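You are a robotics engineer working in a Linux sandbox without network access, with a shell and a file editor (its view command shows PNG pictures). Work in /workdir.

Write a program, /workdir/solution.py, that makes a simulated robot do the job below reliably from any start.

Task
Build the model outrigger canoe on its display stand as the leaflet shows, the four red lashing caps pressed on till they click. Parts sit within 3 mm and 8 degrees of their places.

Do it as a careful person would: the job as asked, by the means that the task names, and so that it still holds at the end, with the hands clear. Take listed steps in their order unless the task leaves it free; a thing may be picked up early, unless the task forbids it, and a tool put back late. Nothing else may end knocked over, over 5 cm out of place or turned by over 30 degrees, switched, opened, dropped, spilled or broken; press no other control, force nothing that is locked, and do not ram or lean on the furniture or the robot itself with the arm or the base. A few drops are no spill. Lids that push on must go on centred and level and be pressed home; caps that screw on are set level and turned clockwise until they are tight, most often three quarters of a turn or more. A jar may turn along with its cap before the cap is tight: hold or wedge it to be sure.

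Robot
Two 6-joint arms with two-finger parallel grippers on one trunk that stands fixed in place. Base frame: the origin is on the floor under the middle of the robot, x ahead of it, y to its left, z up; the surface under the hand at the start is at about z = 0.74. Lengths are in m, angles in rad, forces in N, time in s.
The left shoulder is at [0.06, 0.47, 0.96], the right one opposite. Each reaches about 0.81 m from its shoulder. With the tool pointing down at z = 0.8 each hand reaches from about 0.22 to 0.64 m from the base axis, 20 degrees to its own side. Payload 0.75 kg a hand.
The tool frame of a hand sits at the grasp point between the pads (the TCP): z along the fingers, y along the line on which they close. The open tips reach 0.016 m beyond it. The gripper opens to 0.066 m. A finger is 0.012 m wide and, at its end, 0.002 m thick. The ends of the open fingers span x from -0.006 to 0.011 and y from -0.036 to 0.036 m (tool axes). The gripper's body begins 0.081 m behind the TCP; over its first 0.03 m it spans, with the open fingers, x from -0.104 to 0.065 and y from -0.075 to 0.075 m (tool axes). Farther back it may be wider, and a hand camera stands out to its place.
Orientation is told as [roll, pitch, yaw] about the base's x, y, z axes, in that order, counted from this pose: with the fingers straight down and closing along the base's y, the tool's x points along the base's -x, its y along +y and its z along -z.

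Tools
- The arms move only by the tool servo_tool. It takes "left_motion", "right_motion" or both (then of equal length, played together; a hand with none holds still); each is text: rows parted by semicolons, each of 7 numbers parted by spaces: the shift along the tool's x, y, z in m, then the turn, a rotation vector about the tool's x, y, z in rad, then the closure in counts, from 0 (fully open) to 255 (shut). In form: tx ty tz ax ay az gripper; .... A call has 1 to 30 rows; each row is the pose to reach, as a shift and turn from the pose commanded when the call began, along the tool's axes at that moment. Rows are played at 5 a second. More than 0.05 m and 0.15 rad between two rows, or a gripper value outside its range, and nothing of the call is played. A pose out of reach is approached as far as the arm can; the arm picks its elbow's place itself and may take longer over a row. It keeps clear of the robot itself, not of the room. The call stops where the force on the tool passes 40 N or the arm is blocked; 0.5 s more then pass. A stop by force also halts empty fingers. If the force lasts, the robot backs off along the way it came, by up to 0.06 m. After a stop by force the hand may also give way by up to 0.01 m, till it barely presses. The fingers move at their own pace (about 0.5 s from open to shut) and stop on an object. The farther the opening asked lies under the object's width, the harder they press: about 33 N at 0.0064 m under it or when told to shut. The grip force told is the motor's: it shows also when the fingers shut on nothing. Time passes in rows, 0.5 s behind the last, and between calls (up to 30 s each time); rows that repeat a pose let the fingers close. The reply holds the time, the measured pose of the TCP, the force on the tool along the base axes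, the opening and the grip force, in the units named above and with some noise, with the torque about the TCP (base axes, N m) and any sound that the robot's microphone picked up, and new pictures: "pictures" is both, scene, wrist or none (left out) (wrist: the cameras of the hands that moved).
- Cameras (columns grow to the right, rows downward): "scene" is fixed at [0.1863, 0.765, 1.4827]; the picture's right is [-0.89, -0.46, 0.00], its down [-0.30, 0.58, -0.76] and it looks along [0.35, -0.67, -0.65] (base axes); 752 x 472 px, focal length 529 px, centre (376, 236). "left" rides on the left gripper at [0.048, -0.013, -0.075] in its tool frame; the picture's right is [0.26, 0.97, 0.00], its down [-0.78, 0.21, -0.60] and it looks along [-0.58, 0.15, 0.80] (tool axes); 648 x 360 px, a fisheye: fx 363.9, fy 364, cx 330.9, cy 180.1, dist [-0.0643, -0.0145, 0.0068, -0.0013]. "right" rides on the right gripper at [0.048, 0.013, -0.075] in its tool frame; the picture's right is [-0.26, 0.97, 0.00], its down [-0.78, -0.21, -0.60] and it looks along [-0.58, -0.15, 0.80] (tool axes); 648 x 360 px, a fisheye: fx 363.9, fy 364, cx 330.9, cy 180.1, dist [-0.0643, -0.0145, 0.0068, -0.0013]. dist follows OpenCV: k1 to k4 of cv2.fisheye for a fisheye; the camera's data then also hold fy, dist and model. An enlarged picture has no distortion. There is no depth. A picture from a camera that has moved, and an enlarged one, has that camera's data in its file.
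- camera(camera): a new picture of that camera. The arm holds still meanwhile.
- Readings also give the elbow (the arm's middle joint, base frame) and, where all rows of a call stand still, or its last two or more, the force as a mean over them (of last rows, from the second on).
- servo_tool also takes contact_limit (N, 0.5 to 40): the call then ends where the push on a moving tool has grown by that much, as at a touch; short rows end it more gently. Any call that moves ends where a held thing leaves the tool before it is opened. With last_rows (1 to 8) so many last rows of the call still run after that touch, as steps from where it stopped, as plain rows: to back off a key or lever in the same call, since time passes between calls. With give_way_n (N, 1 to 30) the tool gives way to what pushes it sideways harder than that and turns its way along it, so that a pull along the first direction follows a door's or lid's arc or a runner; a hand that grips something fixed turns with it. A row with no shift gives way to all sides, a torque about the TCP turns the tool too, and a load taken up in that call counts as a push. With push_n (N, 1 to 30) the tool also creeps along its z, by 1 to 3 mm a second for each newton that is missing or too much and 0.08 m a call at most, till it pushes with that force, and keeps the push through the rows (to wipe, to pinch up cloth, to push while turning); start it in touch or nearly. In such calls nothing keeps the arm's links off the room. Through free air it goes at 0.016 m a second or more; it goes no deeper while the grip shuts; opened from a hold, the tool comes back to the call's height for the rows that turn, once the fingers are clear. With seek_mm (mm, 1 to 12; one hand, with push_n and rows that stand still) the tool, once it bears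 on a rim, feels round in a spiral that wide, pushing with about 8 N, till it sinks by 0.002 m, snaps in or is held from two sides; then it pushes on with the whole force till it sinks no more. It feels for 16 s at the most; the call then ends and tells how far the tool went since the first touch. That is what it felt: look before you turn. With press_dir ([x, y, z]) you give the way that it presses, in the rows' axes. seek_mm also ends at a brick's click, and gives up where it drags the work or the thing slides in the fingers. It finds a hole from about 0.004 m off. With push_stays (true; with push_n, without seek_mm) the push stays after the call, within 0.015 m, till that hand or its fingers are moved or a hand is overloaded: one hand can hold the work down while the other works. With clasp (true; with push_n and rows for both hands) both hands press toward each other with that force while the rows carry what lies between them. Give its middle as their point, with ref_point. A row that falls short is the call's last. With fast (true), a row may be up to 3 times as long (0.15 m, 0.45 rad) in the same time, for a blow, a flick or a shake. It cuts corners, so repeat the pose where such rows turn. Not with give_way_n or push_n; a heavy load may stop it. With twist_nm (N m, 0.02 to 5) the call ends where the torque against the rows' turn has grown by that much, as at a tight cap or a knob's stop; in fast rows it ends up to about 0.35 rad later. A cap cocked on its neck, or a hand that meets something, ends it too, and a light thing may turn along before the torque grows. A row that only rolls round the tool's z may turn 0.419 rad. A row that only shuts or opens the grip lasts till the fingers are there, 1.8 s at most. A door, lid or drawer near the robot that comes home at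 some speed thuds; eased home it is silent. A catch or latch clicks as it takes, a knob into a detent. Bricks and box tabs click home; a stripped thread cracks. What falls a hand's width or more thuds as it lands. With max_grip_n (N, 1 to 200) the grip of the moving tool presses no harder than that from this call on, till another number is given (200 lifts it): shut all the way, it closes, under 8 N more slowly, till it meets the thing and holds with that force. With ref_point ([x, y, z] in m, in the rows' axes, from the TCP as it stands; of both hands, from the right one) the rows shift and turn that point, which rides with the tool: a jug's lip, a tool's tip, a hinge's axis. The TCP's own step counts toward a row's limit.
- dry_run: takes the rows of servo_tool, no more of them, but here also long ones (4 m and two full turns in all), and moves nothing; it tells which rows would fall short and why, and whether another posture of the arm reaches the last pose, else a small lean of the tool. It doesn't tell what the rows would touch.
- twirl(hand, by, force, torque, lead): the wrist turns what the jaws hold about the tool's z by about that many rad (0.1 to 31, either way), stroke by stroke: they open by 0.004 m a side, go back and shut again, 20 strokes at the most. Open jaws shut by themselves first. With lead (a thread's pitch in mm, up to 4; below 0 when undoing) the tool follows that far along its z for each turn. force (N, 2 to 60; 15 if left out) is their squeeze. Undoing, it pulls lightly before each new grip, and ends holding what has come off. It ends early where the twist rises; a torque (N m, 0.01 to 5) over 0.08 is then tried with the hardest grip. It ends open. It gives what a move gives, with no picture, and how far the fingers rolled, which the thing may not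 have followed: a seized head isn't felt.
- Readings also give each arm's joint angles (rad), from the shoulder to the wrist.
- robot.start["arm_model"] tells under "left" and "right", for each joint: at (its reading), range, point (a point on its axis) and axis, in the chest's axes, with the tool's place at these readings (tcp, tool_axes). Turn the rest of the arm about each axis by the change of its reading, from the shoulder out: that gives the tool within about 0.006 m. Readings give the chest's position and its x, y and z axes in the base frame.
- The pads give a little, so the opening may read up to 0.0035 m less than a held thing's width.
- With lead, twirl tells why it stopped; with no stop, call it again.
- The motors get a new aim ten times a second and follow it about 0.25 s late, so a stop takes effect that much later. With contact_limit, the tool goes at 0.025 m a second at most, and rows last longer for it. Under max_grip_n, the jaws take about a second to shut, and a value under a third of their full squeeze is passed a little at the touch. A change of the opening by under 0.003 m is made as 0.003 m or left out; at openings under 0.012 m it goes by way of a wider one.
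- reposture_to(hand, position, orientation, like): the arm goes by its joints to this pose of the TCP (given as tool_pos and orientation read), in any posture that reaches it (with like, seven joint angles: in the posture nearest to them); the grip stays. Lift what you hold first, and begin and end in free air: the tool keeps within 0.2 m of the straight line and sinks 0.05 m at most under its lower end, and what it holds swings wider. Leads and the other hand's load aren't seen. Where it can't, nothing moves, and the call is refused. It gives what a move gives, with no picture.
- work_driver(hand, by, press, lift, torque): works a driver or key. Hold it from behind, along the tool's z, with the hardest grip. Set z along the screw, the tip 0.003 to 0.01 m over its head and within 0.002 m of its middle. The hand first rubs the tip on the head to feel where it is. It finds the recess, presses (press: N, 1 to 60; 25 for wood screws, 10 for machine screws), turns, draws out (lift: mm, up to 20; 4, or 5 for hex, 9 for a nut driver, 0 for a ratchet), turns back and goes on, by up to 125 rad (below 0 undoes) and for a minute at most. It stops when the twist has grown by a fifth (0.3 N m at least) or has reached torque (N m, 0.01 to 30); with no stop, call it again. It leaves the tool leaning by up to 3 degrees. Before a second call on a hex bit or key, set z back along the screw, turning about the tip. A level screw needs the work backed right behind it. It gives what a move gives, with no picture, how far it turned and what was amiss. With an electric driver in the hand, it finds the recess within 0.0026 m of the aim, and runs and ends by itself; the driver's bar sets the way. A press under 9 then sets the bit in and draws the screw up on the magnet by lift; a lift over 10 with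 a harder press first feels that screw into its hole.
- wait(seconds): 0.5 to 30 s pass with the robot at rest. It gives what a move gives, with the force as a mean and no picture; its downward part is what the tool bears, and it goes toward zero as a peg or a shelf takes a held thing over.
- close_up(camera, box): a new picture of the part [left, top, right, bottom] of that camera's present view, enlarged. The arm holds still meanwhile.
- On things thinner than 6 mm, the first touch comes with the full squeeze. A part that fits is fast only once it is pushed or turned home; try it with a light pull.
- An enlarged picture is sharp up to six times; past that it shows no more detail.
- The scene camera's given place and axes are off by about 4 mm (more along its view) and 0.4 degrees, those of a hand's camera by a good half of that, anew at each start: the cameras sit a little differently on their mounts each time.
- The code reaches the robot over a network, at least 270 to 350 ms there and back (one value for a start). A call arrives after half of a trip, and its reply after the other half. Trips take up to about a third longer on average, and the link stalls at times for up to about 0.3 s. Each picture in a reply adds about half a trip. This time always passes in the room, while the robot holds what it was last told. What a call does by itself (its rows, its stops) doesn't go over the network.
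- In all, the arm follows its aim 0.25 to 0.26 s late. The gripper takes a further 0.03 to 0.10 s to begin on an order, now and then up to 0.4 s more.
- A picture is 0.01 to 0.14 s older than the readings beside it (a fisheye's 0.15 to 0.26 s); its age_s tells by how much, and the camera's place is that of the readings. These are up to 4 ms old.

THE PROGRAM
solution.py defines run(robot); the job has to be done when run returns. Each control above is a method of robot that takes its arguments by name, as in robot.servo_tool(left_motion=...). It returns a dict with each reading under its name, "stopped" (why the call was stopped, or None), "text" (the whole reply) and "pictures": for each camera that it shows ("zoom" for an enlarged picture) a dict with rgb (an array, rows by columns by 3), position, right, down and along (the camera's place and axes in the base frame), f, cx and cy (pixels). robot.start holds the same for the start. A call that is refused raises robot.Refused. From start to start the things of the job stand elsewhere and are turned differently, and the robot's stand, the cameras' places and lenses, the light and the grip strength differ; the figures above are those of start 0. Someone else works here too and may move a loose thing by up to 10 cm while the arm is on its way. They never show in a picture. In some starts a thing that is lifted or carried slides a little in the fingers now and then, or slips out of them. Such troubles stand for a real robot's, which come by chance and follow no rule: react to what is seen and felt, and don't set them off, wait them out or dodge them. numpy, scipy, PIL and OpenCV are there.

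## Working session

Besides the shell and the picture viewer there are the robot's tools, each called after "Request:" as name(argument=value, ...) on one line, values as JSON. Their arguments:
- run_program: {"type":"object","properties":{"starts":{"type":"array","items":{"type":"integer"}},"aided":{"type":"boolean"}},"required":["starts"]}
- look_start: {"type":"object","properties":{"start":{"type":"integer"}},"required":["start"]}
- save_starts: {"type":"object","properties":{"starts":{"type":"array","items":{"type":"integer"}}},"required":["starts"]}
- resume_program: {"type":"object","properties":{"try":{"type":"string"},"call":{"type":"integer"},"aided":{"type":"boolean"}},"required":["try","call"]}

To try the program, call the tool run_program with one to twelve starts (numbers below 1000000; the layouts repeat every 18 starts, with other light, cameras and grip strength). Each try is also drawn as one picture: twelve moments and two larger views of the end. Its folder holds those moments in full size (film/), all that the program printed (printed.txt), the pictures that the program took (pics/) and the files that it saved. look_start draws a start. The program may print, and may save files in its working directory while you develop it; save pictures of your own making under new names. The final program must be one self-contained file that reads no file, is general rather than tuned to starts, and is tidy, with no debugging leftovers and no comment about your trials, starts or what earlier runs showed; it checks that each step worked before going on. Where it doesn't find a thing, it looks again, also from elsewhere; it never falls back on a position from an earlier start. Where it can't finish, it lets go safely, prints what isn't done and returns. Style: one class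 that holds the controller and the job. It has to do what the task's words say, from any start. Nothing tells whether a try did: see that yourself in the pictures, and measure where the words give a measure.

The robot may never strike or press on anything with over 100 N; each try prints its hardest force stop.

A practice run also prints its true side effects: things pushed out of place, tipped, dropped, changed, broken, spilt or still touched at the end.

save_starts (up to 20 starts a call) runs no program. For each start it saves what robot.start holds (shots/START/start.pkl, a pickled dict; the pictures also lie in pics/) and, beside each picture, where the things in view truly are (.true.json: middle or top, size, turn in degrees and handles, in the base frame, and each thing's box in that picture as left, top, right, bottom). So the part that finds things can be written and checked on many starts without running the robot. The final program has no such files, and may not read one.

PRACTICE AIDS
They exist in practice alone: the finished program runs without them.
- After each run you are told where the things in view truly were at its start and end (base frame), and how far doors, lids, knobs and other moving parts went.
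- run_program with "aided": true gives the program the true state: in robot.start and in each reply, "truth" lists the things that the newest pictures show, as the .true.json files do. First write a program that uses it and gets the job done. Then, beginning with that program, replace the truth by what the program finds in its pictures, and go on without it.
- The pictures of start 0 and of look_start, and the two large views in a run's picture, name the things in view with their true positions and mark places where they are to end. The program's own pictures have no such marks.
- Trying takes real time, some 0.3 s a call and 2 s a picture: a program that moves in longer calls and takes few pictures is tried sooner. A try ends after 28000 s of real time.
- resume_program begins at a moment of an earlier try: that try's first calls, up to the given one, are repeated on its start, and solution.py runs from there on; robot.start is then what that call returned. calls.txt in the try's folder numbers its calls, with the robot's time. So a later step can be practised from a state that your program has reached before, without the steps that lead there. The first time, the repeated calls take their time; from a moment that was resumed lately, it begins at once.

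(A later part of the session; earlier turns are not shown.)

```bash
cd /workdir; cat src/fit.py src/kit.py
```

```text
from seek import *

SUBSETS = [list(joints) for count in range(6) for joints in itertools.combinations((0, 2, 3, 4, 5), count)]
# While the shoulder goes down, the elbow is aimed a little the same way, so that their friction does not add up to a force stop.
ELBOW_ALONG = np.eye(6)[2] * 0.5e-3
# A push of this many newtons or more is given as a short shove, since the robot stops it if it lasts.
FIRM = 26
PUSHES = (6, 9, 12, 15, 18, 21, 24, 28, 32, 37, 42, 48)
TIP = PAD + Z * 0.005


class Fit(Seek):
    # -------------------------------------------------------------- fitting a part

    def rel(self, step):
        d = untwist(inverse(self.goal(step)) @ self.pose(step.thing))
        return np.r_[d[:3] * 1e3, np.degrees(d[3:])].round(1)

    def misses(self, step):
        """How far each of a part's joints is from being home."""
        return apply(inverse(self.goal(step)) @ self.pose(step.thing), step.points) - step.points

    def height(self, step):
        return self.misses(step)[:, 2].max()

    def above(self, step, height):
        """The tool's pose that has the held part this high over its place."""
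        return self.goal(step) @ frame(p=Z * height) @ inverse(step.thing.T)

    def watch(self, step, hand, across=()):
        """Brings the other hand's camera to see the joints from another side; gives the way it then looks."""
        other, T = OTHER[hand], self.above(step, 0)
        skin = step.thing.form.skin[cKDTree(step.points).query(step.thing.form.skin)[0] < 0.014]
        points = np.concatenate([*[apply(shifted(self.goal(step), Z * (step.depth + z)), step.points) for z in (0, 0.003, 0.006, 0.01)],
                                 apply(self.pose(step.thing), thinned(skin, 8 * len(step.points)))])
        busy = np.concatenate([self.arm_cloud(hand, self.solve(hand, shifted(T, Z * z)), 0.03, self.load(hand)) for z in (0, 0.05)])
        own = unit(points.mean(0) - (T @ self.arms[hand].camera.T)[:3, 3])
        self.peer(other, points, (0.2, 0.36), busy=busy, across=[own, *across], without=[step.thing])
        return unit(points.mean(0) - self.pose(self.arms[other].camera)[:3, 3])

    def inspect(self, step, hand):
        """Fits a part and those that hold it to both hands' pictures; gives the scores, a row for each picture."""
        things = [step.thing, *{id(host): host.thing for host in step.hosts}.values()]
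        fingers = self.fingers(self.arms[hand]) if self.arms[hand].load else []
        points = np.concatenate([apply(self.pose(step.thing), step.points), apply(shifted(self.goal(step), Z * step.depth), step.points)])
        scores = np.array([self.look(self.arms[side].camera, things + fingers, points, 0.035)[:len(things)] for side in (hand, OTHER[hand])])
        self.note("  insp", *scores.round(2), "rel", self.rel(step))
        return scores

    def make_sure(self, step, hand):
        """Inspects a part, and looks for it around its last pose if the pictures don't bear that out."""
        scores = self.inspect(step, hand)
        if (scores[:, 0] < FAIR).any() and self.regain(step.thing, [arm.camera for arm in self.arms.values()]):
            scores = self.inspect(step, hand)
        return scores

    def stir(self, step, shift, turn):
        """Allows for the stand and the parts that hold this one having been nudged."""
        self.loosen(self.the("stand"), [0.7 * shift, 0.7 * shift, 0], [0, 0, 0.7 * turn])
        for host in step.hosts:
            self.loosen(host.thing, np.array([0.7, 0.7, 0.3]) * shift, np.array([0.3, 0.3, 0.7]) * turn)

    def hover_turn(self, step, hand):
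        """Chooses which way round a symmetric part goes in."""
        thing, points, width = step.thing, self.cloud(), self.arms[hand].grasp.width
        turns = KINDS[thing.kind].turns
        tools = self.goal(step) @ turns @ inverse(thing.T)
        costs = self.awkwardness(hand, tools, width, step.depth + 0.02) + [min(9, self.tightness(hand, T, width, points)) for T in tools]
        if costs.min() >= 9 and self.clearance(hand, self.solve(hand, tools[costs.argmin()]), points, width + 4 * MM) < 0 or np.isinf(costs.min()):
            self.set_aside(hand)
            raise Setback("the %s can't go in as it is held" % thing.kind)
        self.rename(thing, inverse(turns[costs.argmin()]))

    def present(self, step, hand):
        """Brings the held part over its place, with both cameras on it."""
        rays = []
        for _ in range(4):
            self.hover_turn(step, hand)
            self.carry(hand, shifted(self.goal(step), Z * (step.depth + 0.02)))
            rays.append(0.6 * self.watch(step, hand, rays))
            self.loosen_grip(hand)
            self.stir(step, 0.4, 0.002)
            scores = self.make_sure(step, hand)
            if (scores[:, 1:] < POOR).all():
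                self.stir(step, 5, 0.03)
                scores = self.make_sure(step, hand)
            if (scores[:, 1:] < POOR).all():
                self.lose(self.the("stand"), "the stand is not where it was")
            if scores[1, 0] > FAIR and not (scores < POOR).any() and angle(self.tool(hand), self.above(step, 0)) < 0.15:
                return
        if not (scores[:, 0] > FAIR).any():
            self.set_aside(hand)
            raise Setback("the %s can't be made out in the hand" % step.kind)

    def to_go(self, hand, T, point):
        """The twist (at a point of the tool, base axes) that takes the tool to T, and its change per joint."""
        W = self.tool(hand)
        miss = np.r_[apply(T, point) - apply(W, point), untwist(T @ inverse(W))[3:]]
        return miss, adjoint(shifted(W, -apply(W, point))) @ jacobian(hand, self.joints(hand))

    def trim(self, hand, T, point, tilt, spin):
        """Turns as few joints as will do, till a dip by the shoulder alone would take a point of the tool to where it is at T."""
        weights = 1 / np.array([0.5 * MM, 0.5 * MM, 1, tilt, tilt, spin])
        for _ in range(7):
            miss, J = self.to_go(hand, T, point)
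            dip = J[:, 1] / J[2, 1]
            miss, J = (miss - dip * miss[2]) * weights, (J - np.outer(dip, J[2])) * weights[:, None]
            ways = np.zeros((len(SUBSETS), 6))
            for way, joints in zip(ways[1:], SUBSETS[1:]):
                way[joints] = np.linalg.lstsq(J[:, joints], miss, rcond=None)[0]
            costs = ((miss - ways @ J.T) ** 2).sum(1) + 0.35 * (ways != 0) @ ((J * JITTER) ** 2).sum(0) + ((ways / 0.06) ** 2).sum(1)
            if norm(miss) < 1.1 or costs.argmin() == 0:
                break
            self.inch(hand, ways[costs.argmin()])
            if self.to_go(hand, T, point)[0][2] > -1.7 * MM:
                self.slide(hand, shifted(T, Z * 0.0055), 0.05)
        self.note("  trimmed", _, miss.round(1), round(self.to_go(hand, T, point)[0][2] * -1e3, 1))

    def dip(self, hand, T, point):
        arm, q, (miss, J) = self.arms[hand], self.joints(hand), self.to_go(hand, T, point)
        way = np.eye(6)[1] * miss[2] / J[2, 1]
        self.send(hand, [tool_at(hand, q + way - self.lag(arm, q, np.sign(way) + ELBOW_ALONG))])

    def wiggle(self, step, hand, height, radius):
        T, centre = self.above(step, height), apply(self.pose(step.thing), step.points.mean(0))
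        sway = 8 * radius * (len(step.points) > 1)
        path = [frame(rotation(Z * sway * math.sin(2.3 * a)), centre + radius * np.array([math.cos(a), math.sin(a), 0])) @ shifted(T, -centre)
                for a in np.arange(9) * np.pi / 4]
        self.play(hand, [self.solve(hand, W) for W in (*path, T)], 0.05, learn=False)

    def lower(self, step, hand, radii):
        """Lowers the held part into its joints, circling with these radii where it sticks; tells whether it got home."""
        aim = step.depth - 3.5 * MM
        self.dip(hand, self.above(step, aim), apply(step.thing.T, step.points.mean(0)))
        while True:
            height = self.height(step)
            self.note("  down", round(aim * 1e3, 1), self.rel(step), self.reading[hand + "_contact_force"])
            if height < 1.1 * MM:
                return True
            if height - aim > 2.8 * MM:
                for radius in radii if height > step.depth - 3 * MM else (1, 1.8, 2.6):
                    self.wiggle(step, hand, height - 3 * MM, radius * MM)
                    self.note("  wiggle", radius, self.rel(step), self.reading[hand + "_contact_force"])
                    if self.height(step) < max(height - 1.7 * MM, 1.1 * MM):
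                        break
                else:
                    return self.height(step) < 2 * MM
                aim = self.height(step)
            if aim < -2.9 * MM:
                return height < 2 * MM
            aim = max(aim - 4 * MM, -3 * MM)
            self.slide(hand, self.above(step, aim), 0.03, learn=False)

    def insert(self, step, hand):
        """Fits the held part, lifting it and aiming anew as long as it doesn't go in."""
        lever = norm(self.arms[hand].grasp.point - step.points.mean(0))
        spin = 0.5 * MM / max(norm(step.points[0] - step.points[-1]) / 2, 0.02)
        for attempt in range(4):
            for height in (0.009, 0.0045):
                self.slide(hand, self.above(step, step.depth + height), 0.05)
            if (self.make_sure(step, hand)[:, 0] < POOR).any():
                break
            self.trim(hand, self.above(step, step.depth - 0.5 * MM), apply(step.thing.T, step.points.mean(0)), 0.015, spin)
            home = self.lower(step, hand, () if lever > 0.035 and attempt < 2 else (1, 1.8, 2.6)[:attempt + 1])
            self.loosen_grip(hand)
            self.stir(step, 0.4, 0.002)
            scores = self.make_sure(step, hand)
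            if self.height(step) > 1.6 * MM and (home or self.height(step) < step.depth - 3 * MM):
                home = self.lower(step, hand, ())
            if home or self.height(step) < 1.6 * MM:
                return
            self.slide(hand, shifted(self.tool(hand), Z * (step.depth + 0.014 - self.height(step))), 0.05, learn=False)
            self.loosen_grip(hand)
            self.stir(step, 0.6, 0.003)
            self.make_sure(step, hand)
        self.slide(hand, shifted(self.tool(hand), Z * 0.02))
        raise Setback("the %s did not go in" % step.kind)

    def in_place(self, step):
        goal, W = self.goal(step), self.pose(step.thing)
        turns = KINDS[step.kind].turns
        turned = min(angle(goal @ turn, W) for turn in turns) if len(turns) <= 2 else math.acos(min(1, goal[:3, 2] @ W[:3, 2]))
        return norm(self.misses(step), axis=1).max() < 2.4 * MM and turned < 0.11

    def let_go(self, step, hand):
        """Leaves the part in its place, and checks that it stays there."""
        self.release(hand, self.the("stand"))
        self.check(step, hand)

    def check(self, step, hand):
        self.stir(step, 0.4, 0.002)
        if not (self.make_sure(step, hand)[:, 0] > FAIR).any():
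            self.lose(step.thing, "the %s has left its place" % step.kind, fallen=True)

    def reconsider(self, step):
        """Takes a close look with both hands at a part that has been left in its place."""
        points, rays = np.array([self.middle(step.thing), *apply(self.pose(step.thing), step.points)]), []
        for hand in sorted(HANDS, key=lambda hand: norm(SHOULDER[hand] - points[0])):
            self.peer(hand, points, (0.18, 0.34), across=rays, without=[step.thing])
            rays.append(unit(points[0] - self.pose(self.arms[hand].camera)[:3, 3]))
        self.loosen(step.thing, 1.5, 0.03)
        self.check(step, hand)

    def face(self, thing, views):
        """Finds which way the tiki looks, from up to so many sides."""
        yaws, scores, rays = np.radians(np.arange(0, 360, 3)), 0, []
        drawn = ~thing.form.edges[:, 3].any(1)
        marks = Record(**{**vars(thing.form), "edges": thing.form.edges[drawn], "sharp": thing.form.sharp[drawn]})
        for i in range(views):
            middle = self.middle(thing)
            hand = HANDS[int(middle[1] < 0) ^ (i % 2 and abs(middle[1]) < 0.2)]
            self.retire(OTHER[hand])
            if not self.peer(hand, middle + np.outer([-0.01, 0.015], Z), (0.13, 0.26), across=[0.8 * Z], unlike=rays, without=[thing]):
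                continue
            camera = self.arms[hand].camera
            rays.append(unit((middle - self.pose(camera)[:3, 3]) * [1, 1, 0]))
            view = self.photograph(camera, apply(self.pose(thing), thing.form.corners))
            self.match(view, [thing])
            T, covers = inverse(self.pose(camera)) @ self.pose(thing), [cover[1:] for cover in self.covers(view) if cover[0] is not thing]
            lines = [outline(view, marks, T @ placed(yaw=yaw), covers, 400) for yaw in yaws]
            gain = view.f * MM / T[2, 3]
            scores = scores + np.array([(closeness(view, line.pixels, line.normals, 1.5 + 0.4 * gain) - 0.35).sum() * 4 / gain for line in lines])
            self.note("  face", hand, rays[-1], round(scores.max()), scores.argmax() * 3, round(np.roll(scores, -scores.argmax())[8:-8].max()))
            if scores.max() > 20 + max(0, np.roll(scores, -scores.argmax())[8:-8].max()):
                self.rename(thing, placed(yaw=yaws[scores.argmax()]))
                self.loosen(thing, 0.2, [0.003, 0.003, 0.04])
                self.match(view, [thing])
                return True
        return False

    def poke_poses(self, hand, point, points):
        """Poses in which the shut fingertips rest on a point from above, the best first, each with its cost."""
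        turns = self.random.uniform([-np.pi, -0.8, -0.5], [np.pi, 0.8, 0.5], (400, 3)) * np.c_[np.ones(400), self.random.random((400, 2)) ** 2]
        tools = np.array([frame(rotation(Z * yaw) @ rotation([roll, lean, 0]) @ DOWN, point) for yaw, lean, roll in turns])
        tools = np.array([T @ frame(p=np.array([-3.5 + np.clip(T[2, 0] * 15, -3, 3), 0, -16]) * MM) for T in tools])
        costs = self.awkwardness(hand, tools, 0)
        for i in np.argsort(costs)[:np.isfinite(costs).sum()]:
            if self.clearance(hand, self.solve(hand, shifted(tools[i], Z * 0.012)), points, 0) > 8 * MM:
                yield costs[i], tools[i]

    def pressing_poses(self, caps):
        """A pose for each hand on its cap, such that the two keep clear of each other."""
        tops = {hand: apply(self.pose(cap), Z * 0.016) for hand, cap in caps.items()}
        points, pairs = self.cloud(), []
        for cost, T in itertools.islice(self.poke_poses("left", tops["left"], points), 25):
            busy = np.concatenate([self.arm_cloud("left", self.solve("left", shifted(T, Z * z)), 0.03) for z in (-0.01, 0.03)])
            for more, W in itertools.islice(self.poke_poses("right", tops["right"], points), 25):
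                if self.clearance("right", self.solve("right", W), busy, 0.02) > 0.025:
                    pairs.append((cost + more, {"left": T, "right": W}))
                    break
            if len(pairs) > 5:
                break
        if not pairs:
            raise Setback("no room to press the caps")
        return min(pairs, key=lambda pair: pair[0])[1]

    def lean_on(self, hand, q, force):
        """Pushes straight down near the posture q, by aiming each joint beyond it as its share of the force demands."""
        arm, shoulder = self.arms[hand], np.eye(6)[1]
        q = np.where(shoulder, np.maximum(self.joints(hand), q), q)
        push = -force * self.frames(hand, q)[-1][2, :3]
        aim = q + jacobian(hand, q + arm.offset).T @ np.r_[push, np.cross(TIP, push)] / STIFFNESS - self.lag(arm, q, shoulder + ELBOW_ALONG)
        self.send(hand, [between(self.aim(hand), tool_at(hand, aim), share) for share in ((0.5, 1, 1) if force < FIRM else (1, 1, 1))])

    def press(self, steps, clicks):
        """Presses the two caps on the hull or on the float till so many clicks have been heard in all.

        While one hand presses, the other bears on its cap just enough to keep the boat from tipping.
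        """
        steps = dict(zip(HANDS, sorted(steps, key=lambda step: -self.middle(step.thing)[1])))
        poses = self.pressing_poses({hand: step.thing for hand, step in steps.items()})
        self.make_room("left", [poses["left"], shifted(poses["left"], Z * 0.03)])
        for hand, step in steps.items():
            arm, T = self.arms[hand], inverse(self.pose(step.thing)) @ poses[hand]
            self.travel(hand, shifted(poses[hand], Z * 0.025), 0)
            for height in (0.01, 0.005):
                self.stir(step, 0.5, 0.002)
                self.note(self.look(arm.camera, [step.thing, step.hosts[0].thing, *self.fingers(arm)], self.middle(step.thing), 0.04))
                poses[hand] = self.pose(step.thing) @ T
                self.slide(hand, shifted(poses[hand], Z * height), 0.05)
        for hand in HANDS:
            self.trim(hand, poses[hand], TIP, 0.04, 0.1)
        for hand in HANDS:
            self.dip(hand, poses[hand], TIP)
        touch = {hand: self.joints(hand) for hand in HANDS}

        def bear(hand, force):
            heard = self.clicks
            with contextlib.suppress(Setback):
                self.lean_on(hand, touch[hand], force)
            steps[hand].clicked |= self.clicks > heard
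            miss = self.to_go(hand, poses[hand], TIP)[0][:3]
            self.note("  press", hand, force, (miss * -1e3).round(1), self.reading[hand + "_contact_force"])
            if norm([*miss[:2], max(miss[2], 0)]) > 7 * MM:
                raise Setback("the %s hand slid off its cap" % hand)

        try:
            for again, hand in itertools.product((False, True), HANDS):
                for i, force in enumerate(PUSHES):
                    if self.clicks >= clicks or steps[hand].clicked and not again:
                        break
                    if i % 3 == 0 or force > FIRM:
                        bear(OTHER[hand], 3 + 0.3 * min(force, 36))
                    bear(hand, force)
                    if force > FIRM or steps[hand].clicked and not again:
                        bear(hand, 7)
        finally:
            for force, hand in itertools.product((3, -3), HANDS):
                self.lean_on(hand, touch[hand], force)
            for hand in HANDS:
                self.slide(hand, shifted(poses[hand], Z * 0.03))
        if self.clicks < clicks:
            raise Setback("a cap has not clicked")
from body import *

# ------------------------------------------------------------------ the kit


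def site(point, closing, up, width, most=120, turns=1):
    """The grasps at a point of a part: the pads close along closing, and the tool leans from -up about that line."""
    grasps = []
    for lean, flip, turn in itertools.product(np.radians(np.arange(-most, most + 1, 12)), (1, -1), range(turns)):
        spin = rotation(up * np.pi * turn / turns)
        y, z = spin @ unit(np.array(closing)) * flip, spin @ rotation(unit(np.array(closing)) * lean) @ -up
        R = np.c_[np.cross(y, z), y, z]
        grasps.append(Record(T=frame(R, np.array(point) * MM - R @ PAD), point=np.array(point) * MM, width=width * MM))
    return grasps


def edgewise(point, closing, width):
    """The grasps on the edges of a flat part, which are the only ones while it lies on a face."""
    return [grasp for side in (-1, 1) for grasp in site(point, closing, side * Y, width, 60)]


def rest(form, weight_at, down):
    """The pose on a table, with its weight over the origin, of a shape that lies on the face its weight bears on along down."""
    faces = ConvexHull(form.corners).equations
    heights = -faces[:, :3] @ weight_at - faces[:, 3]
    face = np.argmax(faces[:, :3] @ down / heights)
    R = swing(faces[face, :3], -Z)
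    return frame(R, Z * heights[face] - R @ weight_at)


def kind(form, turns, weight_at, downs, *sites):
    """A kind of part: its shape, the turns about z that leave it alike, its centre of mass, how it can lie and its grasps."""
    grasps = [grasp for grasps in sites for grasp in grasps
              if min(gripper_gap(hand, apply(inverse(grasp.T), form.skin), grasp.width + 6 * MM) for hand in HANDS) > 0]
    turns, weight_at = np.array([placed(yaw=2 * np.pi * i / turns) for i in range(turns)]), np.array(weight_at) * MM
    return Record(form=form, turns=turns, weight_at=weight_at, grasps=grasps, rests=[rest(form, weight_at, down) for down in downs],
                  gaps={}, tools=np.array([turns @ grasp.T for grasp in grasps]), widths=np.array([[grasp.width] for grasp in grasps]))


def sail_sites(top, heights):
    widths = np.interp([*heights, 37], [15, top], [10.8, 5.6])
    return [site((0, 0, z), Y, Z, width) for z, width in zip(heights, widths)] + [site((0, 0, 37), Y, Z, widths[-1], 120, 4)]


KINDS = {
    "stand": kind(stand_shape(), 1, (0, 0, 7), [-Z], *[site((s * x, y, 24), Y, Z, width, 48) for s in (-1, 1) for x, y, width in ((50, -61, 37), (60, 55, 56.4))]),
    "float": kind(float_shape(), 2, (0, 0, 11), [-Z, Y], *[site((x, 0, 9), Y, Z, 20.6, 72) for x in (0, 24)]),
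    "hull": kind(hull_shape(), 2, (0, 0, 20), [-Z, Y], *[site((x, 0, 25), Y, Z, 45.5, 60) for x in (0, 23)]),
    "seat": kind(seat_shape(), 2, (0, 0, 12), [-Z, X, Z], *[site((0, y, 14), X, Z, 14, 180) for y in (0, 20.5)], site((0, 0, 16.5), Y, Z, 51.8, 180)),
    "boom": kind(boom_shape(), 2, (0, 0, 4.5), [-Z, X, unit(Z + X * 0.9)], *[site((0, y, 6), X, Z, 14.2, 180) for y in (0, 28, 52)]),
    "cap": kind(cap_shape(), 24, (0, 0, 8), [-Z, Z, X], site((0, 0, 10), Y, Z, 15.6, 180)),
    "platform": kind(platform_shape(), 2, (0, 0, 4), [-Z, unit(Z + Y * 0.4)], *[site((x, 0, 6), Y, Z, 46, 72) for x in (0, 20, 60)]),
    "tiki": kind(tiki_shape(), 1, (0, 0, 24), [-Z, X, Y, -X, -Y], site((0, 0, 35), Y, Z, 21.6, 96, 8), site((0, 0, 9), Y, Z, 20.2, 120, 2)),
    "drum": kind(drum_shape(), 24, (0, 0, 16), [-Z, Z, X], site((0, 0, 19), Y, Z, 24.4, 180)),
    "prow": kind(prow_shape(), 1, (-20, 0, 9), [Y, -Y, -Z], *[site((x, 0, z), Y, Z, 11.6) for x, z in ((-6, 8), (-28, 12), (-52, 22))],
                 edgewise((-24, 0, 10.5), (0.27, 0, 0.96), 13.5), edgewise((-42, 0, 16), (0.45, 0, 0.89), 11.5)),
    "stern": kind(stern_shape(), 1, (15, 0, 26), [Y, -Y], *[site((x, 0, z), Y, Z, 11.6) for x, z in ((8, 14), (20, 36), (26, 62))],
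                  edgewise((21, 0, 38), (0.96, 0, -0.27), 17)),
    "paddle": kind(paddle_shape(), 2, (0, 0, 70), [Y], site((0, 0, 88), Y, Z, 4.2), site((0, 0, 50), Y, Z, 6.4, 120, 4)),
    "large_sail": kind(large_sail_shape(), 1, (25, 0, 125), [Y, -Y], *sail_sites(230, (75, 125, 195))),
    "small_sail": kind(small_sail_shape(), 1, (17, 0, 100), [Y, -Y], *sail_sites(170, (72, 102, 137))),
    "paddle_rack": kind(paddle_rack_shape(), 2, (0, 0, 2), [-Z]),
    "post_rack": kind(post_rack_shape(), 2, (0, 0, 2), [-Z]),
    "sail_rack": kind(sail_rack_shape(), 2, (0, 0, 2), [-Z]),
    "rail": kind(rail_shape(), 2, (0, 0, 2), [-Z]),
}


# The flat tops that a part may lie on: half their length, half their width and their height.
TOPS = {"stand": np.array([150, 87.5, 12]) * MM, "rail": np.array([4.7, 61.2, 4.4]) * MM,
        **{name: KINDS[name].form.corners.max(0) for name in KINDS if name.endswith("rack")}}
# The parts that come in racks: the rack, how far from its middle the slots are, how high the part's origin is and how it leans.
SLOTS = {"large_sail": ("sail_rack", 66, 4, 0.05), "small_sail": ("sail_rack", 66, 4, 0.05), "paddle": ("paddle_rack", 40.3, 4, 0),
         "stern": ("post_rack", 75, 19.3, 0.035), "prow": ("post_rack", 75, 19.3, -0.06)}
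# The order in which things are looked for: large ones first, so that they can't be taken for small ones.
KIT = ("stand", "hull", "float", "post_rack", "sail_rack", "paddle_rack", "large_sail", "small_sail", "stern", "paddle", "paddle", "platform",
       "boom", "boom", "rail", "prow", "drum", "tiki", "seat", "seat", "seat", "cap", "cap", "cap", "cap")
LARGE = KIT.index("stern")


def leaflet():
    """The steps in the leaflet's order.

    Each has a part's place on the stand (mm), how deep the part goes in, and its joints: the step that holds it there
    and the point of the part that first engages.
    """
    steps = []

    def step(name, place, depth, *joints):
        steps.append(Record(kind=name, T=placed(*place), depth=depth * MM, thing=None, done=False, clicked=False,
                            hosts=[host for host, _ in joints], points=np.array([point for _, point in joints]) * MM))
        return steps[-1]

    keel, foot = 21.3, (0, 0, 0)
    deck = keel + 39.6
    stand = step("stand", (0, 0, 0), 0)
    outrigger = step("float", (0, -61.2, keel), 12, (stand, (-50, 0, 0)), (stand, (50, 0, 0)))
    hull = step("hull", (0, 55.6, keel), 12, (stand, (-60, 0, 0)), (stand, (60, 0, 0)))
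    for x in (46, 0, -46):
        step("seat", (x, 55.6, deck - 13.2), 13.2, (hull, foot))
    booms = [step("boom", (x, -2.8, deck), 19.4, (hull, (0, 58, 0)), (outrigger, (0, -58, 0))) for x in (85, -85)]
    for host, x in itertools.product((hull, outrigger), (85, -85)):
        step("cap", (x, host.T[1, 3] / MM, deck + 9.5), 9.9, (host, foot))
    platform = step("platform", (0, -2.8, deck + 9.8), 9.2, (booms[0], (85, 0, 0)), (booms[1], (-85, 0, 0)))
    step("tiki", (-36, -2.8, deck + 18.8), 10, (platform, foot))
    step("drum", (36, -2.8, deck + 18.8), 10, (platform, foot))
    step("prow", (-178, 55.6, deck), 15.2, (hull, (0, 0, -15.2)))
    step("stern", (178, 55.6, deck), 15.2, (hull, (0, 0, -15.2)))
    for x in (128.3, -128.3):
        step("paddle", (x, -5.3, 14), 16.3, (stand, foot))
    step("large_sail", (-128, 55.6, deck - 14), 14, (hull, foot))
    step("small_sail", (128, 55.6, deck - 14), 14, (hull, foot))
    return steps
```

```bash
cd /workdir; cat src/core.py
```

```text
from kit import *

# The shares of an outline that a picture has to bear out.
POOR, FAIR = 0.38, 0.5
WALL = 0.76
WORK_AREA = np.array([[0.21, -0.66], [0.76, 0.66]])
# The series of the tangent, which makes the fisheye's formula fit a pinhole camera.
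PINHOLE = (1 / 3, 2 / 15, 17 / 315, 62 / 2835)
CELLS = np.array([(x, y, TABLE + 0.008) for x in np.arange(0.27, 0.73, 0.025) for y in np.arange(-0.575, 0.58, 0.025)])


class Setback(Exception):
    """A step did not go as planned."""


class Core:
    def __init__(self, robot):
        self.robot, self.reading = robot, robot.start
        self.covariance, self.things, self.arms, self.nodes = np.zeros((0, 0)), [], {}, []
        self.random, self.steps, self.clicks = np.random.default_rng(0), leaflet(), 0
        for hand in HANDS:
            arm = self.arms[hand] = Record(
                hand=hand, base=self.node(None, frame(p=SHOULDER[hand]), spread([5, 5, 2], 0.006)),
                offset=np.zeros(6), offset_at=self.reserve(np.diag([0.02, 0.012, 0.015, 0.05, 0.04, 0.03]) ** 2),
                wobble=np.zeros(6), wobble_at=self.reserve(np.diag(WOBBLE) ** 2),
                aim=None, closure=0, lag=LAG.copy(), seen_from=self.joints(hand), load=None, grasp=None, held_at=0)
            mount = inverse(self.read_tool(hand)) @ camera_frame(robot.start["pictures"][hand])
            arm.camera = self.camera(hand, arm, mount, spread([1.8, 1.8, 2.8], 0.004))
        self.scene = self.camera("scene", None, camera_frame(robot.start["pictures"]["scene"]), spread([4, 4, 6], 0.007))
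        for name in KIT:
            self.add(name)
        self.searched, self.area = np.zeros(len(CELLS)), WORK_AREA.copy()

    def call(self, control, **arguments):
        """Works one of the robot's controls, and counts the clicks that are heard meanwhile."""
        try:
            reply = getattr(self.robot, control)(**arguments)
        except self.robot.Refused as refusal:
            raise Setback("%s was refused: %s" % (control, refusal))
        self.clicks += str(reply.get("heard")).count("snap")
        return reply

    # -------------------------------------------------------------- where things are
    # One Kalman filter holds the errors of the arms and cameras and the pose of every thing.

    def reserve(self, covariance):
        first = len(self.covariance)
        self.covariance = np.pad(self.covariance, (0, 6))
        self.covariance[first:, first:] = covariance
        return slice(first, first + 6)

    def node(self, parent, T, covariance, **fields):
        self.nodes.append(Record(parent=parent, T=T, at=self.reserve(covariance), **fields))
        return self.nodes[-1]

    def camera(self, name, parent, T, covariance):
        picture = self.robot.start["pictures"][name]
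        return self.node(parent, T, covariance, name=name, colours=[], table=None, size=np.array(np.shape(picture["rgb"])[1::-1]),
                         focal=np.array([picture["f"], picture.get("fy") or picture["f"]]), centre=np.array([picture["cx"], picture["cy"]]),
                         dist=picture["dist"] if picture.get("model") == "fisheye" else PINHOLE)

    def add(self, name):
        self.things.append(self.node(None, np.eye(4), np.zeros((6, 6)), kind=name, form=KINDS[name].form,
                                     found=False, fallen=False, blocked=False, lingers=False, glimpse=None, seen_at=None, step=None))
        return self.things[-1]

    def the(self, name):
        return next(thing for thing in self.things if thing.kind == name)

    def read_tool(self, hand):
        R = Rotation.from_euler("xyz", self.reading[hand + "_orientation"]).as_matrix() @ DOWN
        return frame(R, self.reading[hand + "_tool_pos"])

    def joints(self, hand):
        return joints_for(hand, self.read_tool(hand))

    def frames(self, hand, q):
        """Where the joints and the tool truly are when the joints read q."""
        arm = self.arms[hand]
        return arm.base.T @ frame(p=-SHOULDER[hand]) @ links(hand, q + arm.offset + arm.wobble)

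    def solve(self, hand, T):
        """What the joints read when the tool truly is at T."""
        arm = self.arms[hand]
        return joints_for(hand, shifted(inverse(arm.base.T) @ T, SHOULDER[hand])) - arm.offset - arm.wobble

    def tool(self, hand):
        return self.frames(hand, self.joints(hand))[-1]

    def opening(self, hand):
        return self.reading[hand + "_grip_width"]

    def pose(self, node):
        """The pose in the base frame of an arm's tool, a camera or a thing."""
        if node is None:
            return np.eye(4)
        return self.tool(node.hand) if hasattr(node, "hand") else self.pose(node.parent) @ node.T

    def middle(self, thing):
        return apply(self.pose(thing), thing.form.centre)

    def sensitivity(self, node):
        """The node's twist, in its own frame, per change of the filter's state."""
        J = np.zeros((6, len(self.covariance)))
        if hasattr(node, "hand"):
            J[:, node.offset_at] = J[:, node.wobble_at] = jacobian(node.hand, self.joints(node.hand) + node.offset)
            J[:, node.base.at] = adjoint(inverse(self.pose(node)) @ node.base.T)
        elif node is not None:
            J = adjoint(inverse(node.T)) @ self.sensitivity(node.parent)
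            if node.at:
                J[:, node.at] += np.eye(6)
        return J

    def nudge(self, change):
        for arm in self.arms.values():
            arm.offset, arm.wobble = arm.offset + change[arm.offset_at], arm.wobble + change[arm.wobble_at]
        for node in self.nodes:
            node.T = node.T @ twist(change[node.at])

    def remember(self):
        keys = "T", "parent", "found", "offset", "wobble"
        return [(node, {key: vars(node)[key] for key in keys if key in vars(node)}) for node in (*self.nodes, *self.arms.values())], self.covariance.copy()

    def restore(self, memory):
        for node, values in memory[0]:
            vars(node).update(values)
        self.covariance = memory[1].copy()

    def loosen(self, thing, shift, turn, about=None):
        """Adds doubt about a thing's pose: in mm and rad along the base axes, or the axes of the frame about."""
        A = adjoint(inverse(self.pose(thing)) @ (frame(p=self.middle(thing)) if about is None else about))
        self.covariance[thing.at, thing.at] += A @ spread(shift, turn) @ A.T

    def put(self, thing, parent, T):
        """Sets a thing's pose on its parent, forgetting what was known of it."""
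        thing.parent, thing.T, thing.found = parent, T, True
        self.covariance[thing.at] = self.covariance[:, thing.at] = 0

    def attach(self, thing, parent):
        """Lets a thing ride on another parent from now on."""
        T = inverse(self.pose(parent)) @ self.pose(thing)
        F = np.eye(len(self.covariance))
        F[thing.at] = self.sensitivity(thing) - adjoint(inverse(T)) @ self.sensitivity(parent)
        thing.parent, thing.T, self.covariance = parent, T, F @ self.covariance @ F.T

    def assume(self, thing, W, shift, turn, host=None, about=None):
        """Takes it that a thing is at W, within these mm and rad along the base axes, or the axes of the frame about."""
        T, about = self.pose(thing), frame(p=self.middle(thing)) if about is None else about
        back = inverse(about)
        J = adjoint(back @ T) @ self.sensitivity(thing) - adjoint(back @ self.pose(host)) @ self.sensitivity(host)
        miss, K = untwist(back @ W @ inverse(T) @ about), self.covariance @ J.T
        weights = np.linalg.inv(J @ K + spread(shift, turn))
        self.nudge(K @ weights @ miss)
        self.covariance = self.covariance - K @ weights @ K.T

    def age(self, arm):
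        """The part of the joints' errors that depends on the posture changes as the arm moves."""
        q = self.joints(arm.hand)
        keep, arm.seen_from = math.exp(-0.01 - norm(q - arm.seen_from) / 1.5), q
        arm.wobble = arm.wobble * keep
        self.covariance[arm.wobble_at] *= keep
        self.covariance[:, arm.wobble_at] *= keep
        self.covariance[arm.wobble_at, arm.wobble_at] += np.diag(WOBBLE) ** 2 * (1 - keep**2)

    # -------------------------------------------------------------- seeing

    def photograph(self, camera, points, margin=0.008):
        """An enlarged picture around these points."""
        for arm in self.arms.values():
            self.age(arm)
        local = apply(inverse(self.pose(camera)), np.atleast_2d(points))
        off = np.minimum(np.arccos(unit(local)[:, 2]), 1.1)
        pixels = unit(local[:, :2]) * (off * np.polyval([*camera.dist[::-1], 1], off**2))[:, None] * camera.focal + camera.centre
        middle = np.clip((pixels.min(0) + pixels.max(0)) / 2, 12, camera.size - 12)
        half = np.clip(np.abs(pixels - middle).max() + margin * camera.focal.max() / norm(local, axis=1).min(), 36, 250)
        middle[0] = np.clip(middle[0], half, camera.size[0] - half)
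        halves = np.minimum(half, np.minimum(middle, camera.size - middle))
        reply = self.call("close_up", camera=camera.name, box=[int(round(x)) for x in (*(middle - halves), *(middle + halves))])
        view = make_view(reply["pictures"]["zoom"])
        view.camera, view.table = camera, camera.table
        return view

    def fingers(self, arm):
        """The two fingers, as things that ride on the arm."""
        return [Record(kind=None, form=form, parent=arm, T=frame(p=Y * side * self.opening(arm.hand) / 2), at=None) for side, form in FINGERS.items()]

    def bodies(self, eye):
        """All that can stand in the way of a camera: the thing, its shape, its pose and a margin."""
        found = [(thing, thing.form, self.pose(thing), 0.0) for thing in self.things if thing.found and getattr(thing.parent, "found", True)]
        for hand, arm in self.arms.items():
            frames = self.frames(hand, self.joints(hand))
            found += [("finger", finger.form, frames[-1] @ finger.T, 0.8 * MM) for finger in self.fingers(arm)]
            if eye is not arm.camera:
                found += [("arm", BODY[hand], frames[-1], 0.0), *[("arm", form, frames[i], 0.0) for i, form in LIMBS.items()]]
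        return found

    def covers(self, view):
        """The bodies in the view, with their poses in the camera's frame."""
        back = inverse(self.pose(view.camera))
        corner = math.atan(norm(np.maximum(np.abs(view.centre), np.abs(view.size - view.centre))) / view.f)
        found = [(thing, form, back @ T, grow) for thing, form, T, grow in self.bodies(view.camera)]
        return [item for item, p in zip(found, [apply(T, form.centre) for _, form, T, _ in found])
                if norm(p) < item[1].radius or math.acos(p[2] / norm(p)) < corner + math.asin(item[1].radius / norm(p))]

    def expose(self, view, ignored=()):
        """Readies a view for a search: its free pixels are those that no known body but the ignored ones fills."""
        view.back = inverse(self.pose(view.camera))
        view.free = open_pixels(view, [(form, T, grow) for thing, form, T, grow in self.covers(view) if not any(thing is t for t in ignored)])
        return view

    def outlines(self, view, things, count=300):
        back, covers = inverse(self.pose(view.camera)), self.covers(view)
        lines = []
        for thing in things:
            T = back @ self.pose(thing)
            way = unit(apply(T, thing.form.centre))
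            near = [(form, W, grow) for _, form, W, grow in covers if not (form is thing.form and np.allclose(W, T))
                    and norm(np.cross(apply(W, form.centre), way)) < form.radius + 1.5 * thing.form.radius]
            lines.append(outline(view, thing.form, T, near, count))
            lines[-1].T = T
        return lines

    def seen_sensitivity(self, view, things, lines):
        camera = self.sensitivity(view.camera)
        return np.vstack([adjoint(line.T) @ self.sensitivity(thing) - camera for thing, line in zip(things, lines)])

    def align(self, view, things):
        """Lays the things' outlines on the view's edges and updates the filter.

        Gives the share of each thing's outline that is matched, or NaN for one that is out of sight.
        """
        total, size = np.zeros(len(self.covariance)), 6 * len(things)
        blocks = [slice(i, i + 6) for i in range(0, size, 6)]
        for share in (1, 0.08):
            lines = self.outlines(view, things, 150)
            if sum(len(line.points) for line in lines) < 15:
                return np.full(len(things), np.nan)
            J = self.seen_sensitivity(view, things, lines)
            S = J @ self.covariance @ J.T
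            motion = np.concatenate([pixel_motion(view, line.points) @ np.eye(size)[block] for line, block in zip(lines, blocks)])
            change = hunt(view, *[np.concatenate([vars(line)[key] for line in lines]) for key in ("pixels", "normals")], motion, S * share)
            if not change.any():
                break
            step = self.covariance @ J.T @ np.linalg.solve(S + 1e-12 * np.eye(size), change)
            self.nudge(step)
            total += step
        for reach, width in ((9, 4), (5, 2.2), (4, 1.4)):
            lines = self.outlines(view, things)
            J = self.seen_sensitivity(view, things, lines)
            S, change, found = J @ self.covariance @ J.T, np.zeros(size), []
            for thing, line, block in zip(things, lines, blocks):
                A = adjoint(line.T @ frame(p=thing.form.centre))
                doubt = 0.12 if thing.kind else 0.3
                depth = np.r_[apply(line.T, thing.form.centre), 0, 0, 0] * doubt * MM / thing.form.radius
                S[block, block] += A @ spread(doubt, doubt * MM / thing.form.levers) @ A.T + np.outer(depth, depth)
                if len(line.points) > 9:
                    rows = np.einsum("ni,nij->nj", line.normals, pixel_motion(view, line.points))
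                    found.append((block, rows, emphasis(line.normals), crossings(view, line.pixels, line.normals, reach), 0.25 * MM * view.f / line.points[:, 2]))
            for _ in range(3):
                information, pull, scores = np.zeros((size, size)), np.zeros(size), np.full(len(things), np.nan)
                for block, rows, shares, (offsets, strengths), blur in found:
                    offset, trust = nearest_crossing(offsets, strengths, rows @ change[block], np.hypot(width, 0.7 * blur)[:, None])
                    weighted = rows.T * trust / (4 + 4 * blur**2)
                    information[block, block], pull[block] = weighted @ rows, weighted @ offset
                    scores[block.start // 6] = trust @ shares
                gain = np.linalg.inv(np.eye(size) + information @ S)
                weights = gain @ (pull + information @ J @ total)
                change = S @ weights - J @ total
            step = self.covariance @ J.T @ weights - total
            self.nudge(step)
            total += step
        K = self.covariance @ J.T
        self.covariance = self.covariance - K @ gain @ information @ K.T
        self.covariance = (self.covariance + self.covariance.T) / 2
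        return scores

    def match(self, view, things):
        """Aligns the things, leaving out those that the view does not bear out; if that is all, the arm may be farther off than thought."""
        memory, scores, kept, arm = self.remember(), np.full(len(things), np.nan), np.arange(len(things)), view.camera.parent
        while len(kept):
            scores[kept] = self.align(view, [things[i] for i in kept])
            if not (scores[kept] < POOR).any():
                break
            self.restore(memory)
            kept = kept[scores[kept] >= POOR]
        if arm and (scores < FAIR).any() and not (scores > FAIR).any():
            first = self.remember()
            self.restore(memory)
            self.covariance[arm.wobble_at, arm.wobble_at] += np.diag(3 * WOBBLE) ** 2
            again = self.align(view, things)
            if (again > 0.62).any() and not (again < POOR).any():
                return again
            self.restore(first)
        return scores

    # -------------------------------------------------------------- keeping clear

    def rides_on(self, thing, carrier):
        return thing is carrier or getattr(thing, "parent", None) is not None and self.rides_on(thing.parent, carrier)

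    def cloud(self, without=()):
        """Points on all the things that are neither held nor among or upon those in without."""
        return np.concatenate([np.zeros((0, 3))] + [
            apply(self.pose(thing), thing.form.skin) for thing in self.things
            if thing.found and not any(self.rides_on(thing, carrier) for carrier in (*without, *self.arms.values()))])

    def arm_cloud(self, hand, q, opening, load=None):
        """Points on an arm and on its load (a shape and its pose in the hand)."""
        frames = self.frames(hand, q)
        return np.concatenate([apply(frames[-1], gripper_points(hand, opening)), apply(frames[2], LIMBS[2].skin[::12]),
                               *([apply(frames[-1] @ load[1], load[0].skin)] if load else [])])

    def load(self, hand):
        held = self.arms[hand].load
        return held and (held.form, held.T)

    def slots(self, name):
        """The poses that a part may have in its rack."""
        rack, apart, height, lean = SLOTS[name]
        return [self.pose(self.the(rack)) @ placed(x, 0, height) @ turn @ frame(rotation(Y * lean))
                for x in (-apart, apart) for turn in KINDS[rack].turns[:2 // len(KINDS[name].turns)] if self.the(rack).found]

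    def unknown(self):
        """Where missing things may stand: where they last were, in their racks, or anywhere as long as the rack is missing too."""
        clouds = []
        for thing in self.things:
            if not thing.found and thing.lingers:
                clouds.append(apply(self.pose(thing), thing.form.skin))
            if not thing.found and not thing.fallen and not thing.step and thing.kind in SLOTS:
                clouds += [apply(W, thing.form.skin) for W in self.slots(thing.kind)] or [CELLS + Z * thing.form.corners[:, 2].max()] * (not self.steps[0].done)
        return clouds

    def obstacles(self, hand):
        other = OTHER[hand]
        return np.concatenate([self.cloud(), *self.unknown(), self.arm_cloud(other, self.joints(other), self.opening(other), self.load(other))])

    def clearance(self, hand, q, points, opening, load=None, furniture=True):
        """The gap between the arm with its load and the points or the furniture."""
        frames = self.frames(hand, q)
        tool = frames[-1]
        local = (points - tool[:3, 3]) @ tool[:3, :3]
        gap = gripper_gap(hand, local, opening)
        if furniture:
            gap = min(gap, tip_height(tool, opening) + 6 * MM - TABLE, headroom(tool, BODY[hand].corners) - 4 * MM)
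        elbow, way = frames[2][:3, 3], frames[2][:3, 2]
        high = points[points[:, 2] > min(frames[4][2, 3], elbow[2]) - 0.08] - elbow
        if len(high):
            gap = min(gap, norm(high - np.clip(high @ way, 0, FOREARM)[:, None] * way, axis=1).min() - 0.038)
        if load:
            form, T = load
            local = apply(inverse(T), local)
            local = local[((local > form.corners.min(0) - 0.03) & (local < form.corners.max(0) + 0.03)).all(1)]
            if len(local):
                gap = min(gap, (form.hull[:, :3] @ local.T + form.hull[:, 3:]).max(0).min())
            if furniture:
                gap = min(gap, headroom(tool @ T, form.corners), WALL - apply(tool @ T, form.corners)[:, 0].max())
        return gap

    def route(self, hand, goal, opening):
        """Joint waypoints from where the arm is to the goal, clear of everything."""
        start, points, load = self.joints(hand), self.obstacles(hand), self.load(hand)
        ends = [(q, self.clearance(hand, q, points, opening, load)) for q in (start, goal)]
        sweep, known = load[0].radius if load else 0, {}

        def length(a, b):
            return norm((a - b) * [0.6, 0.6, 0.45, 0.25 + sweep, 0.25 + sweep, 0.12 + sweep])

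        def free(a, b, margin):
            key = a.tobytes(), b.tobytes(), margin
            if key not in known:
                path = [a, *legs(a, b)]
                samples = np.concatenate([np.linspace(p, q, int(length(p, q) / 0.015) + 2) for p, q in zip(path, path[1:])])
                known[key] = all(
                    self.clearance(hand, q, points, opening, load) > min(margin, *[gap - 1.5 * MM + 0.1 * length(q, end) for end, gap in ends])
                    for q in self.random.permutation(samples))
            return known[key]

        def exits(q):
            T = self.frames(hand, q)[-1]
            inward = unit((SHOULDER[hand] - T[:3, 3]) * [1, 1, 0])
            ways = [Z * 0.04, -T[:3, 2] * 0.06, Z * 0.1, -T[:3, 2] * 0.13, Z * 0.1 + inward * 0.04, Z * 0.2 + inward * 0.1]
            return [q] + [p for p in (self.solve(hand, shifted(T, way)) for way in ways) if leeway(p) > -0.03]

        scatter = self.random.normal(size=(40, 6)) * [0.3, 0.35, 0.3, 0.2, 0.3, 0.3] * np.linspace(0.4, 1.4, 40)[:, None]
        middles = [[]] + [[q] for q in (start + goal) / 2 + scatter - [0, 0.3, 0, 0, 0, 0] if leeway(q) > 0]
        paths = [[start, a, *middle, b, goal] for a, b, middle in itertools.product(exits(start), exits(goal), middles)]
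        paths.sort(key=lambda path: sum(map(length, path, path[1:])) + 0.1 * len(path))
        for margin in (20 * MM, 8 * MM, 3 * MM):
            for path in paths:
                if all(free(a, b, margin) for a, b in zip([path[0], path[-2], *path[1:-2]], [path[1], path[-1], *path[2:-1]])):
                    return [b for a, b in zip(path, path[1:]) if b is not a]
        self.note("ROUTE", start, goal, [gap for _, gap in ends], len(exits(start)), len(exits(goal)))
        raise Setback("no free way for the %s hand" % hand)

    # -------------------------------------------------------------- moving

    def lag(self, arm, q, way):
        """How far the joints stay off their aims after turning this way; a joint that is to rest gets the middle."""
        lag = arm.lag * self.lag_scale(q)
        return lag.mean(0) + (lag[1] - lag[0]) / 2 * np.clip(way / 1.2e-3, -1, 1)

    @staticmethod
    def lag_scale(q):
        scale = np.ones((2, 6))
        scale[0, 1] = max(0.3, (UPPER_ARM[0] * math.cos(q[1]) + UPPER_ARM[2] * math.sin(q[1]) + FOREARM * math.sin(q[1] + q[2])) / 0.5)
        return scale

    def aim(self, hand):
        """The pose that the arm has last been told; at the start and after a stop it is told anew to stay where it is."""
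        arm, q = self.arms[hand], self.joints(hand)
        if arm.aim is None:
            arm.aim, aim = self.read_tool(hand), tool_at(hand, q - self.lag(arm, q, 0 * q))
            with contextlib.suppress(Setback):
                self.reading = self.call("reposture_to", hand=hand, position=aim[:3, 3].tolist(), like=self.reading[hand + "_joint angles"],
                                         orientation=Rotation.from_matrix(aim[:3, :3] @ DOWN).as_euler("xyz").tolist())
                arm.aim = self.read_tool(hand) if self.reading["stopped"] else aim
        return arm.aim

    def send(self, hand, aims, **options):
        """Plays these aims for the tool, one a row; a stop is a setback."""
        arm, rows = self.arms[hand], []
        for aim in aims:
            last = rows[-1] if rows else self.aim(hand)
            count = int(max(norm(aim[:3, 3] - last[:3, 3]) / 0.048, angle(aim, last) / 0.145)) + 1
            rows += [between(last, aim, i / count) for i in range(1, count + 1)]
        for first in range(0, len(rows), 30):
            back, part = inverse(arm.aim), rows[first:first + 30]
            text = "; ".join(" ".join("%.6f" % x for x in untwist(back @ row)) + " %d" % arm.closure for row in part)
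            self.reading = self.call("servo_tool", **{hand + "_motion": text}, **options)
            arm.aim = part[-1]
            if self.reading["stopped"] or any("out of reach" in key for key in self.reading):
                arm.aim = self.arms[OTHER[hand]].aim = None
                raise Setback("the %s hand was stopped: %s" % (hand, self.reading["stopped"] or "out of reach"))

    def play(self, hand, path, speed=0.2, learn=True, **options):
        """Runs the arm through joint waypoints, aiming ahead of each joint by its lag."""
        arm, start, aims = self.arms[hand], self.joints(hand), []
        path = [q for a, b in zip([start, *path], path) for q in legs(a, b)]
        for a, b in zip([start, *path], path):
            way, stretched = b - a, min(a[2], b[2]) < STRETCHED
            count = int(norm(way * [0.6, 0.5, 0.4, 0.2, 0.2, 0.2]) / (0.2 * speed)) + 1
            way[1:3] += stretched * 0.9e-3 * np.sign(way[1] + way[2])
            aims += [q - self.lag(arm, q, way) for q in np.linspace(a, b, count + 1)[0 if stretched or count > 1 and not aims else 1:]]
        aims = np.clip(aims, JOINT_RANGE[0] - 0.06, JOINT_RANGE[1] + 0.025)
        self.send(hand, [tool_at(hand, q) for q in aims], **options)
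        if learn and len(path) == 1:
            way = path[-1] - start
            self.learn(arm, aims[-1], way * ((np.abs(way) > 5e-3) & (np.abs(way) < 0.15)), 0.15)

    def learn(self, arm, aim, way, gain):
        """Updates the lag of the joints that have just turned toward their aims."""
        q = self.joints(arm.hand)
        behind = (q - aim) / self.lag_scale(q)
        for joint in np.nonzero(way)[0]:
            at = int(way[joint] > 0), joint
            arm.lag[at] += gain * np.clip(behind[at] - arm.lag[at], -0.009, 0.009)

    def inch(self, hand, way, gain=0.3):
        """Turns some joints a little, and leaves all aims where friction holds the joints best."""
        arm, q = self.arms[hand], self.joints(hand)
        aim = q + way - self.lag(arm, q, np.sign(way))
        self.send(hand, [tool_at(hand, p) for p in (aim, aim, q + way - self.lag(arm, q, 0 * way))])
        self.learn(arm, aim, way, gain)

    def slide(self, hand, T, speed=0.06, **options):
        """Moves the tool to T on a straight line."""
        start = self.tool(hand)
        count = int(max(norm(T[:3, 3] - start[:3, 3]) / 0.035, angle(T, start) / 0.2)) + 1
        self.play(hand, [self.solve(hand, between(start, T, i / count)) for i in range(1, count + 1)], speed, **options)

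    def grip(self, hand, opening, **options):
        arm = self.arms[hand]
        arm.closure = int(np.interp(opening, *CLOSURES))
        self.send(hand, [self.aim(hand)] * 2, **options)
```

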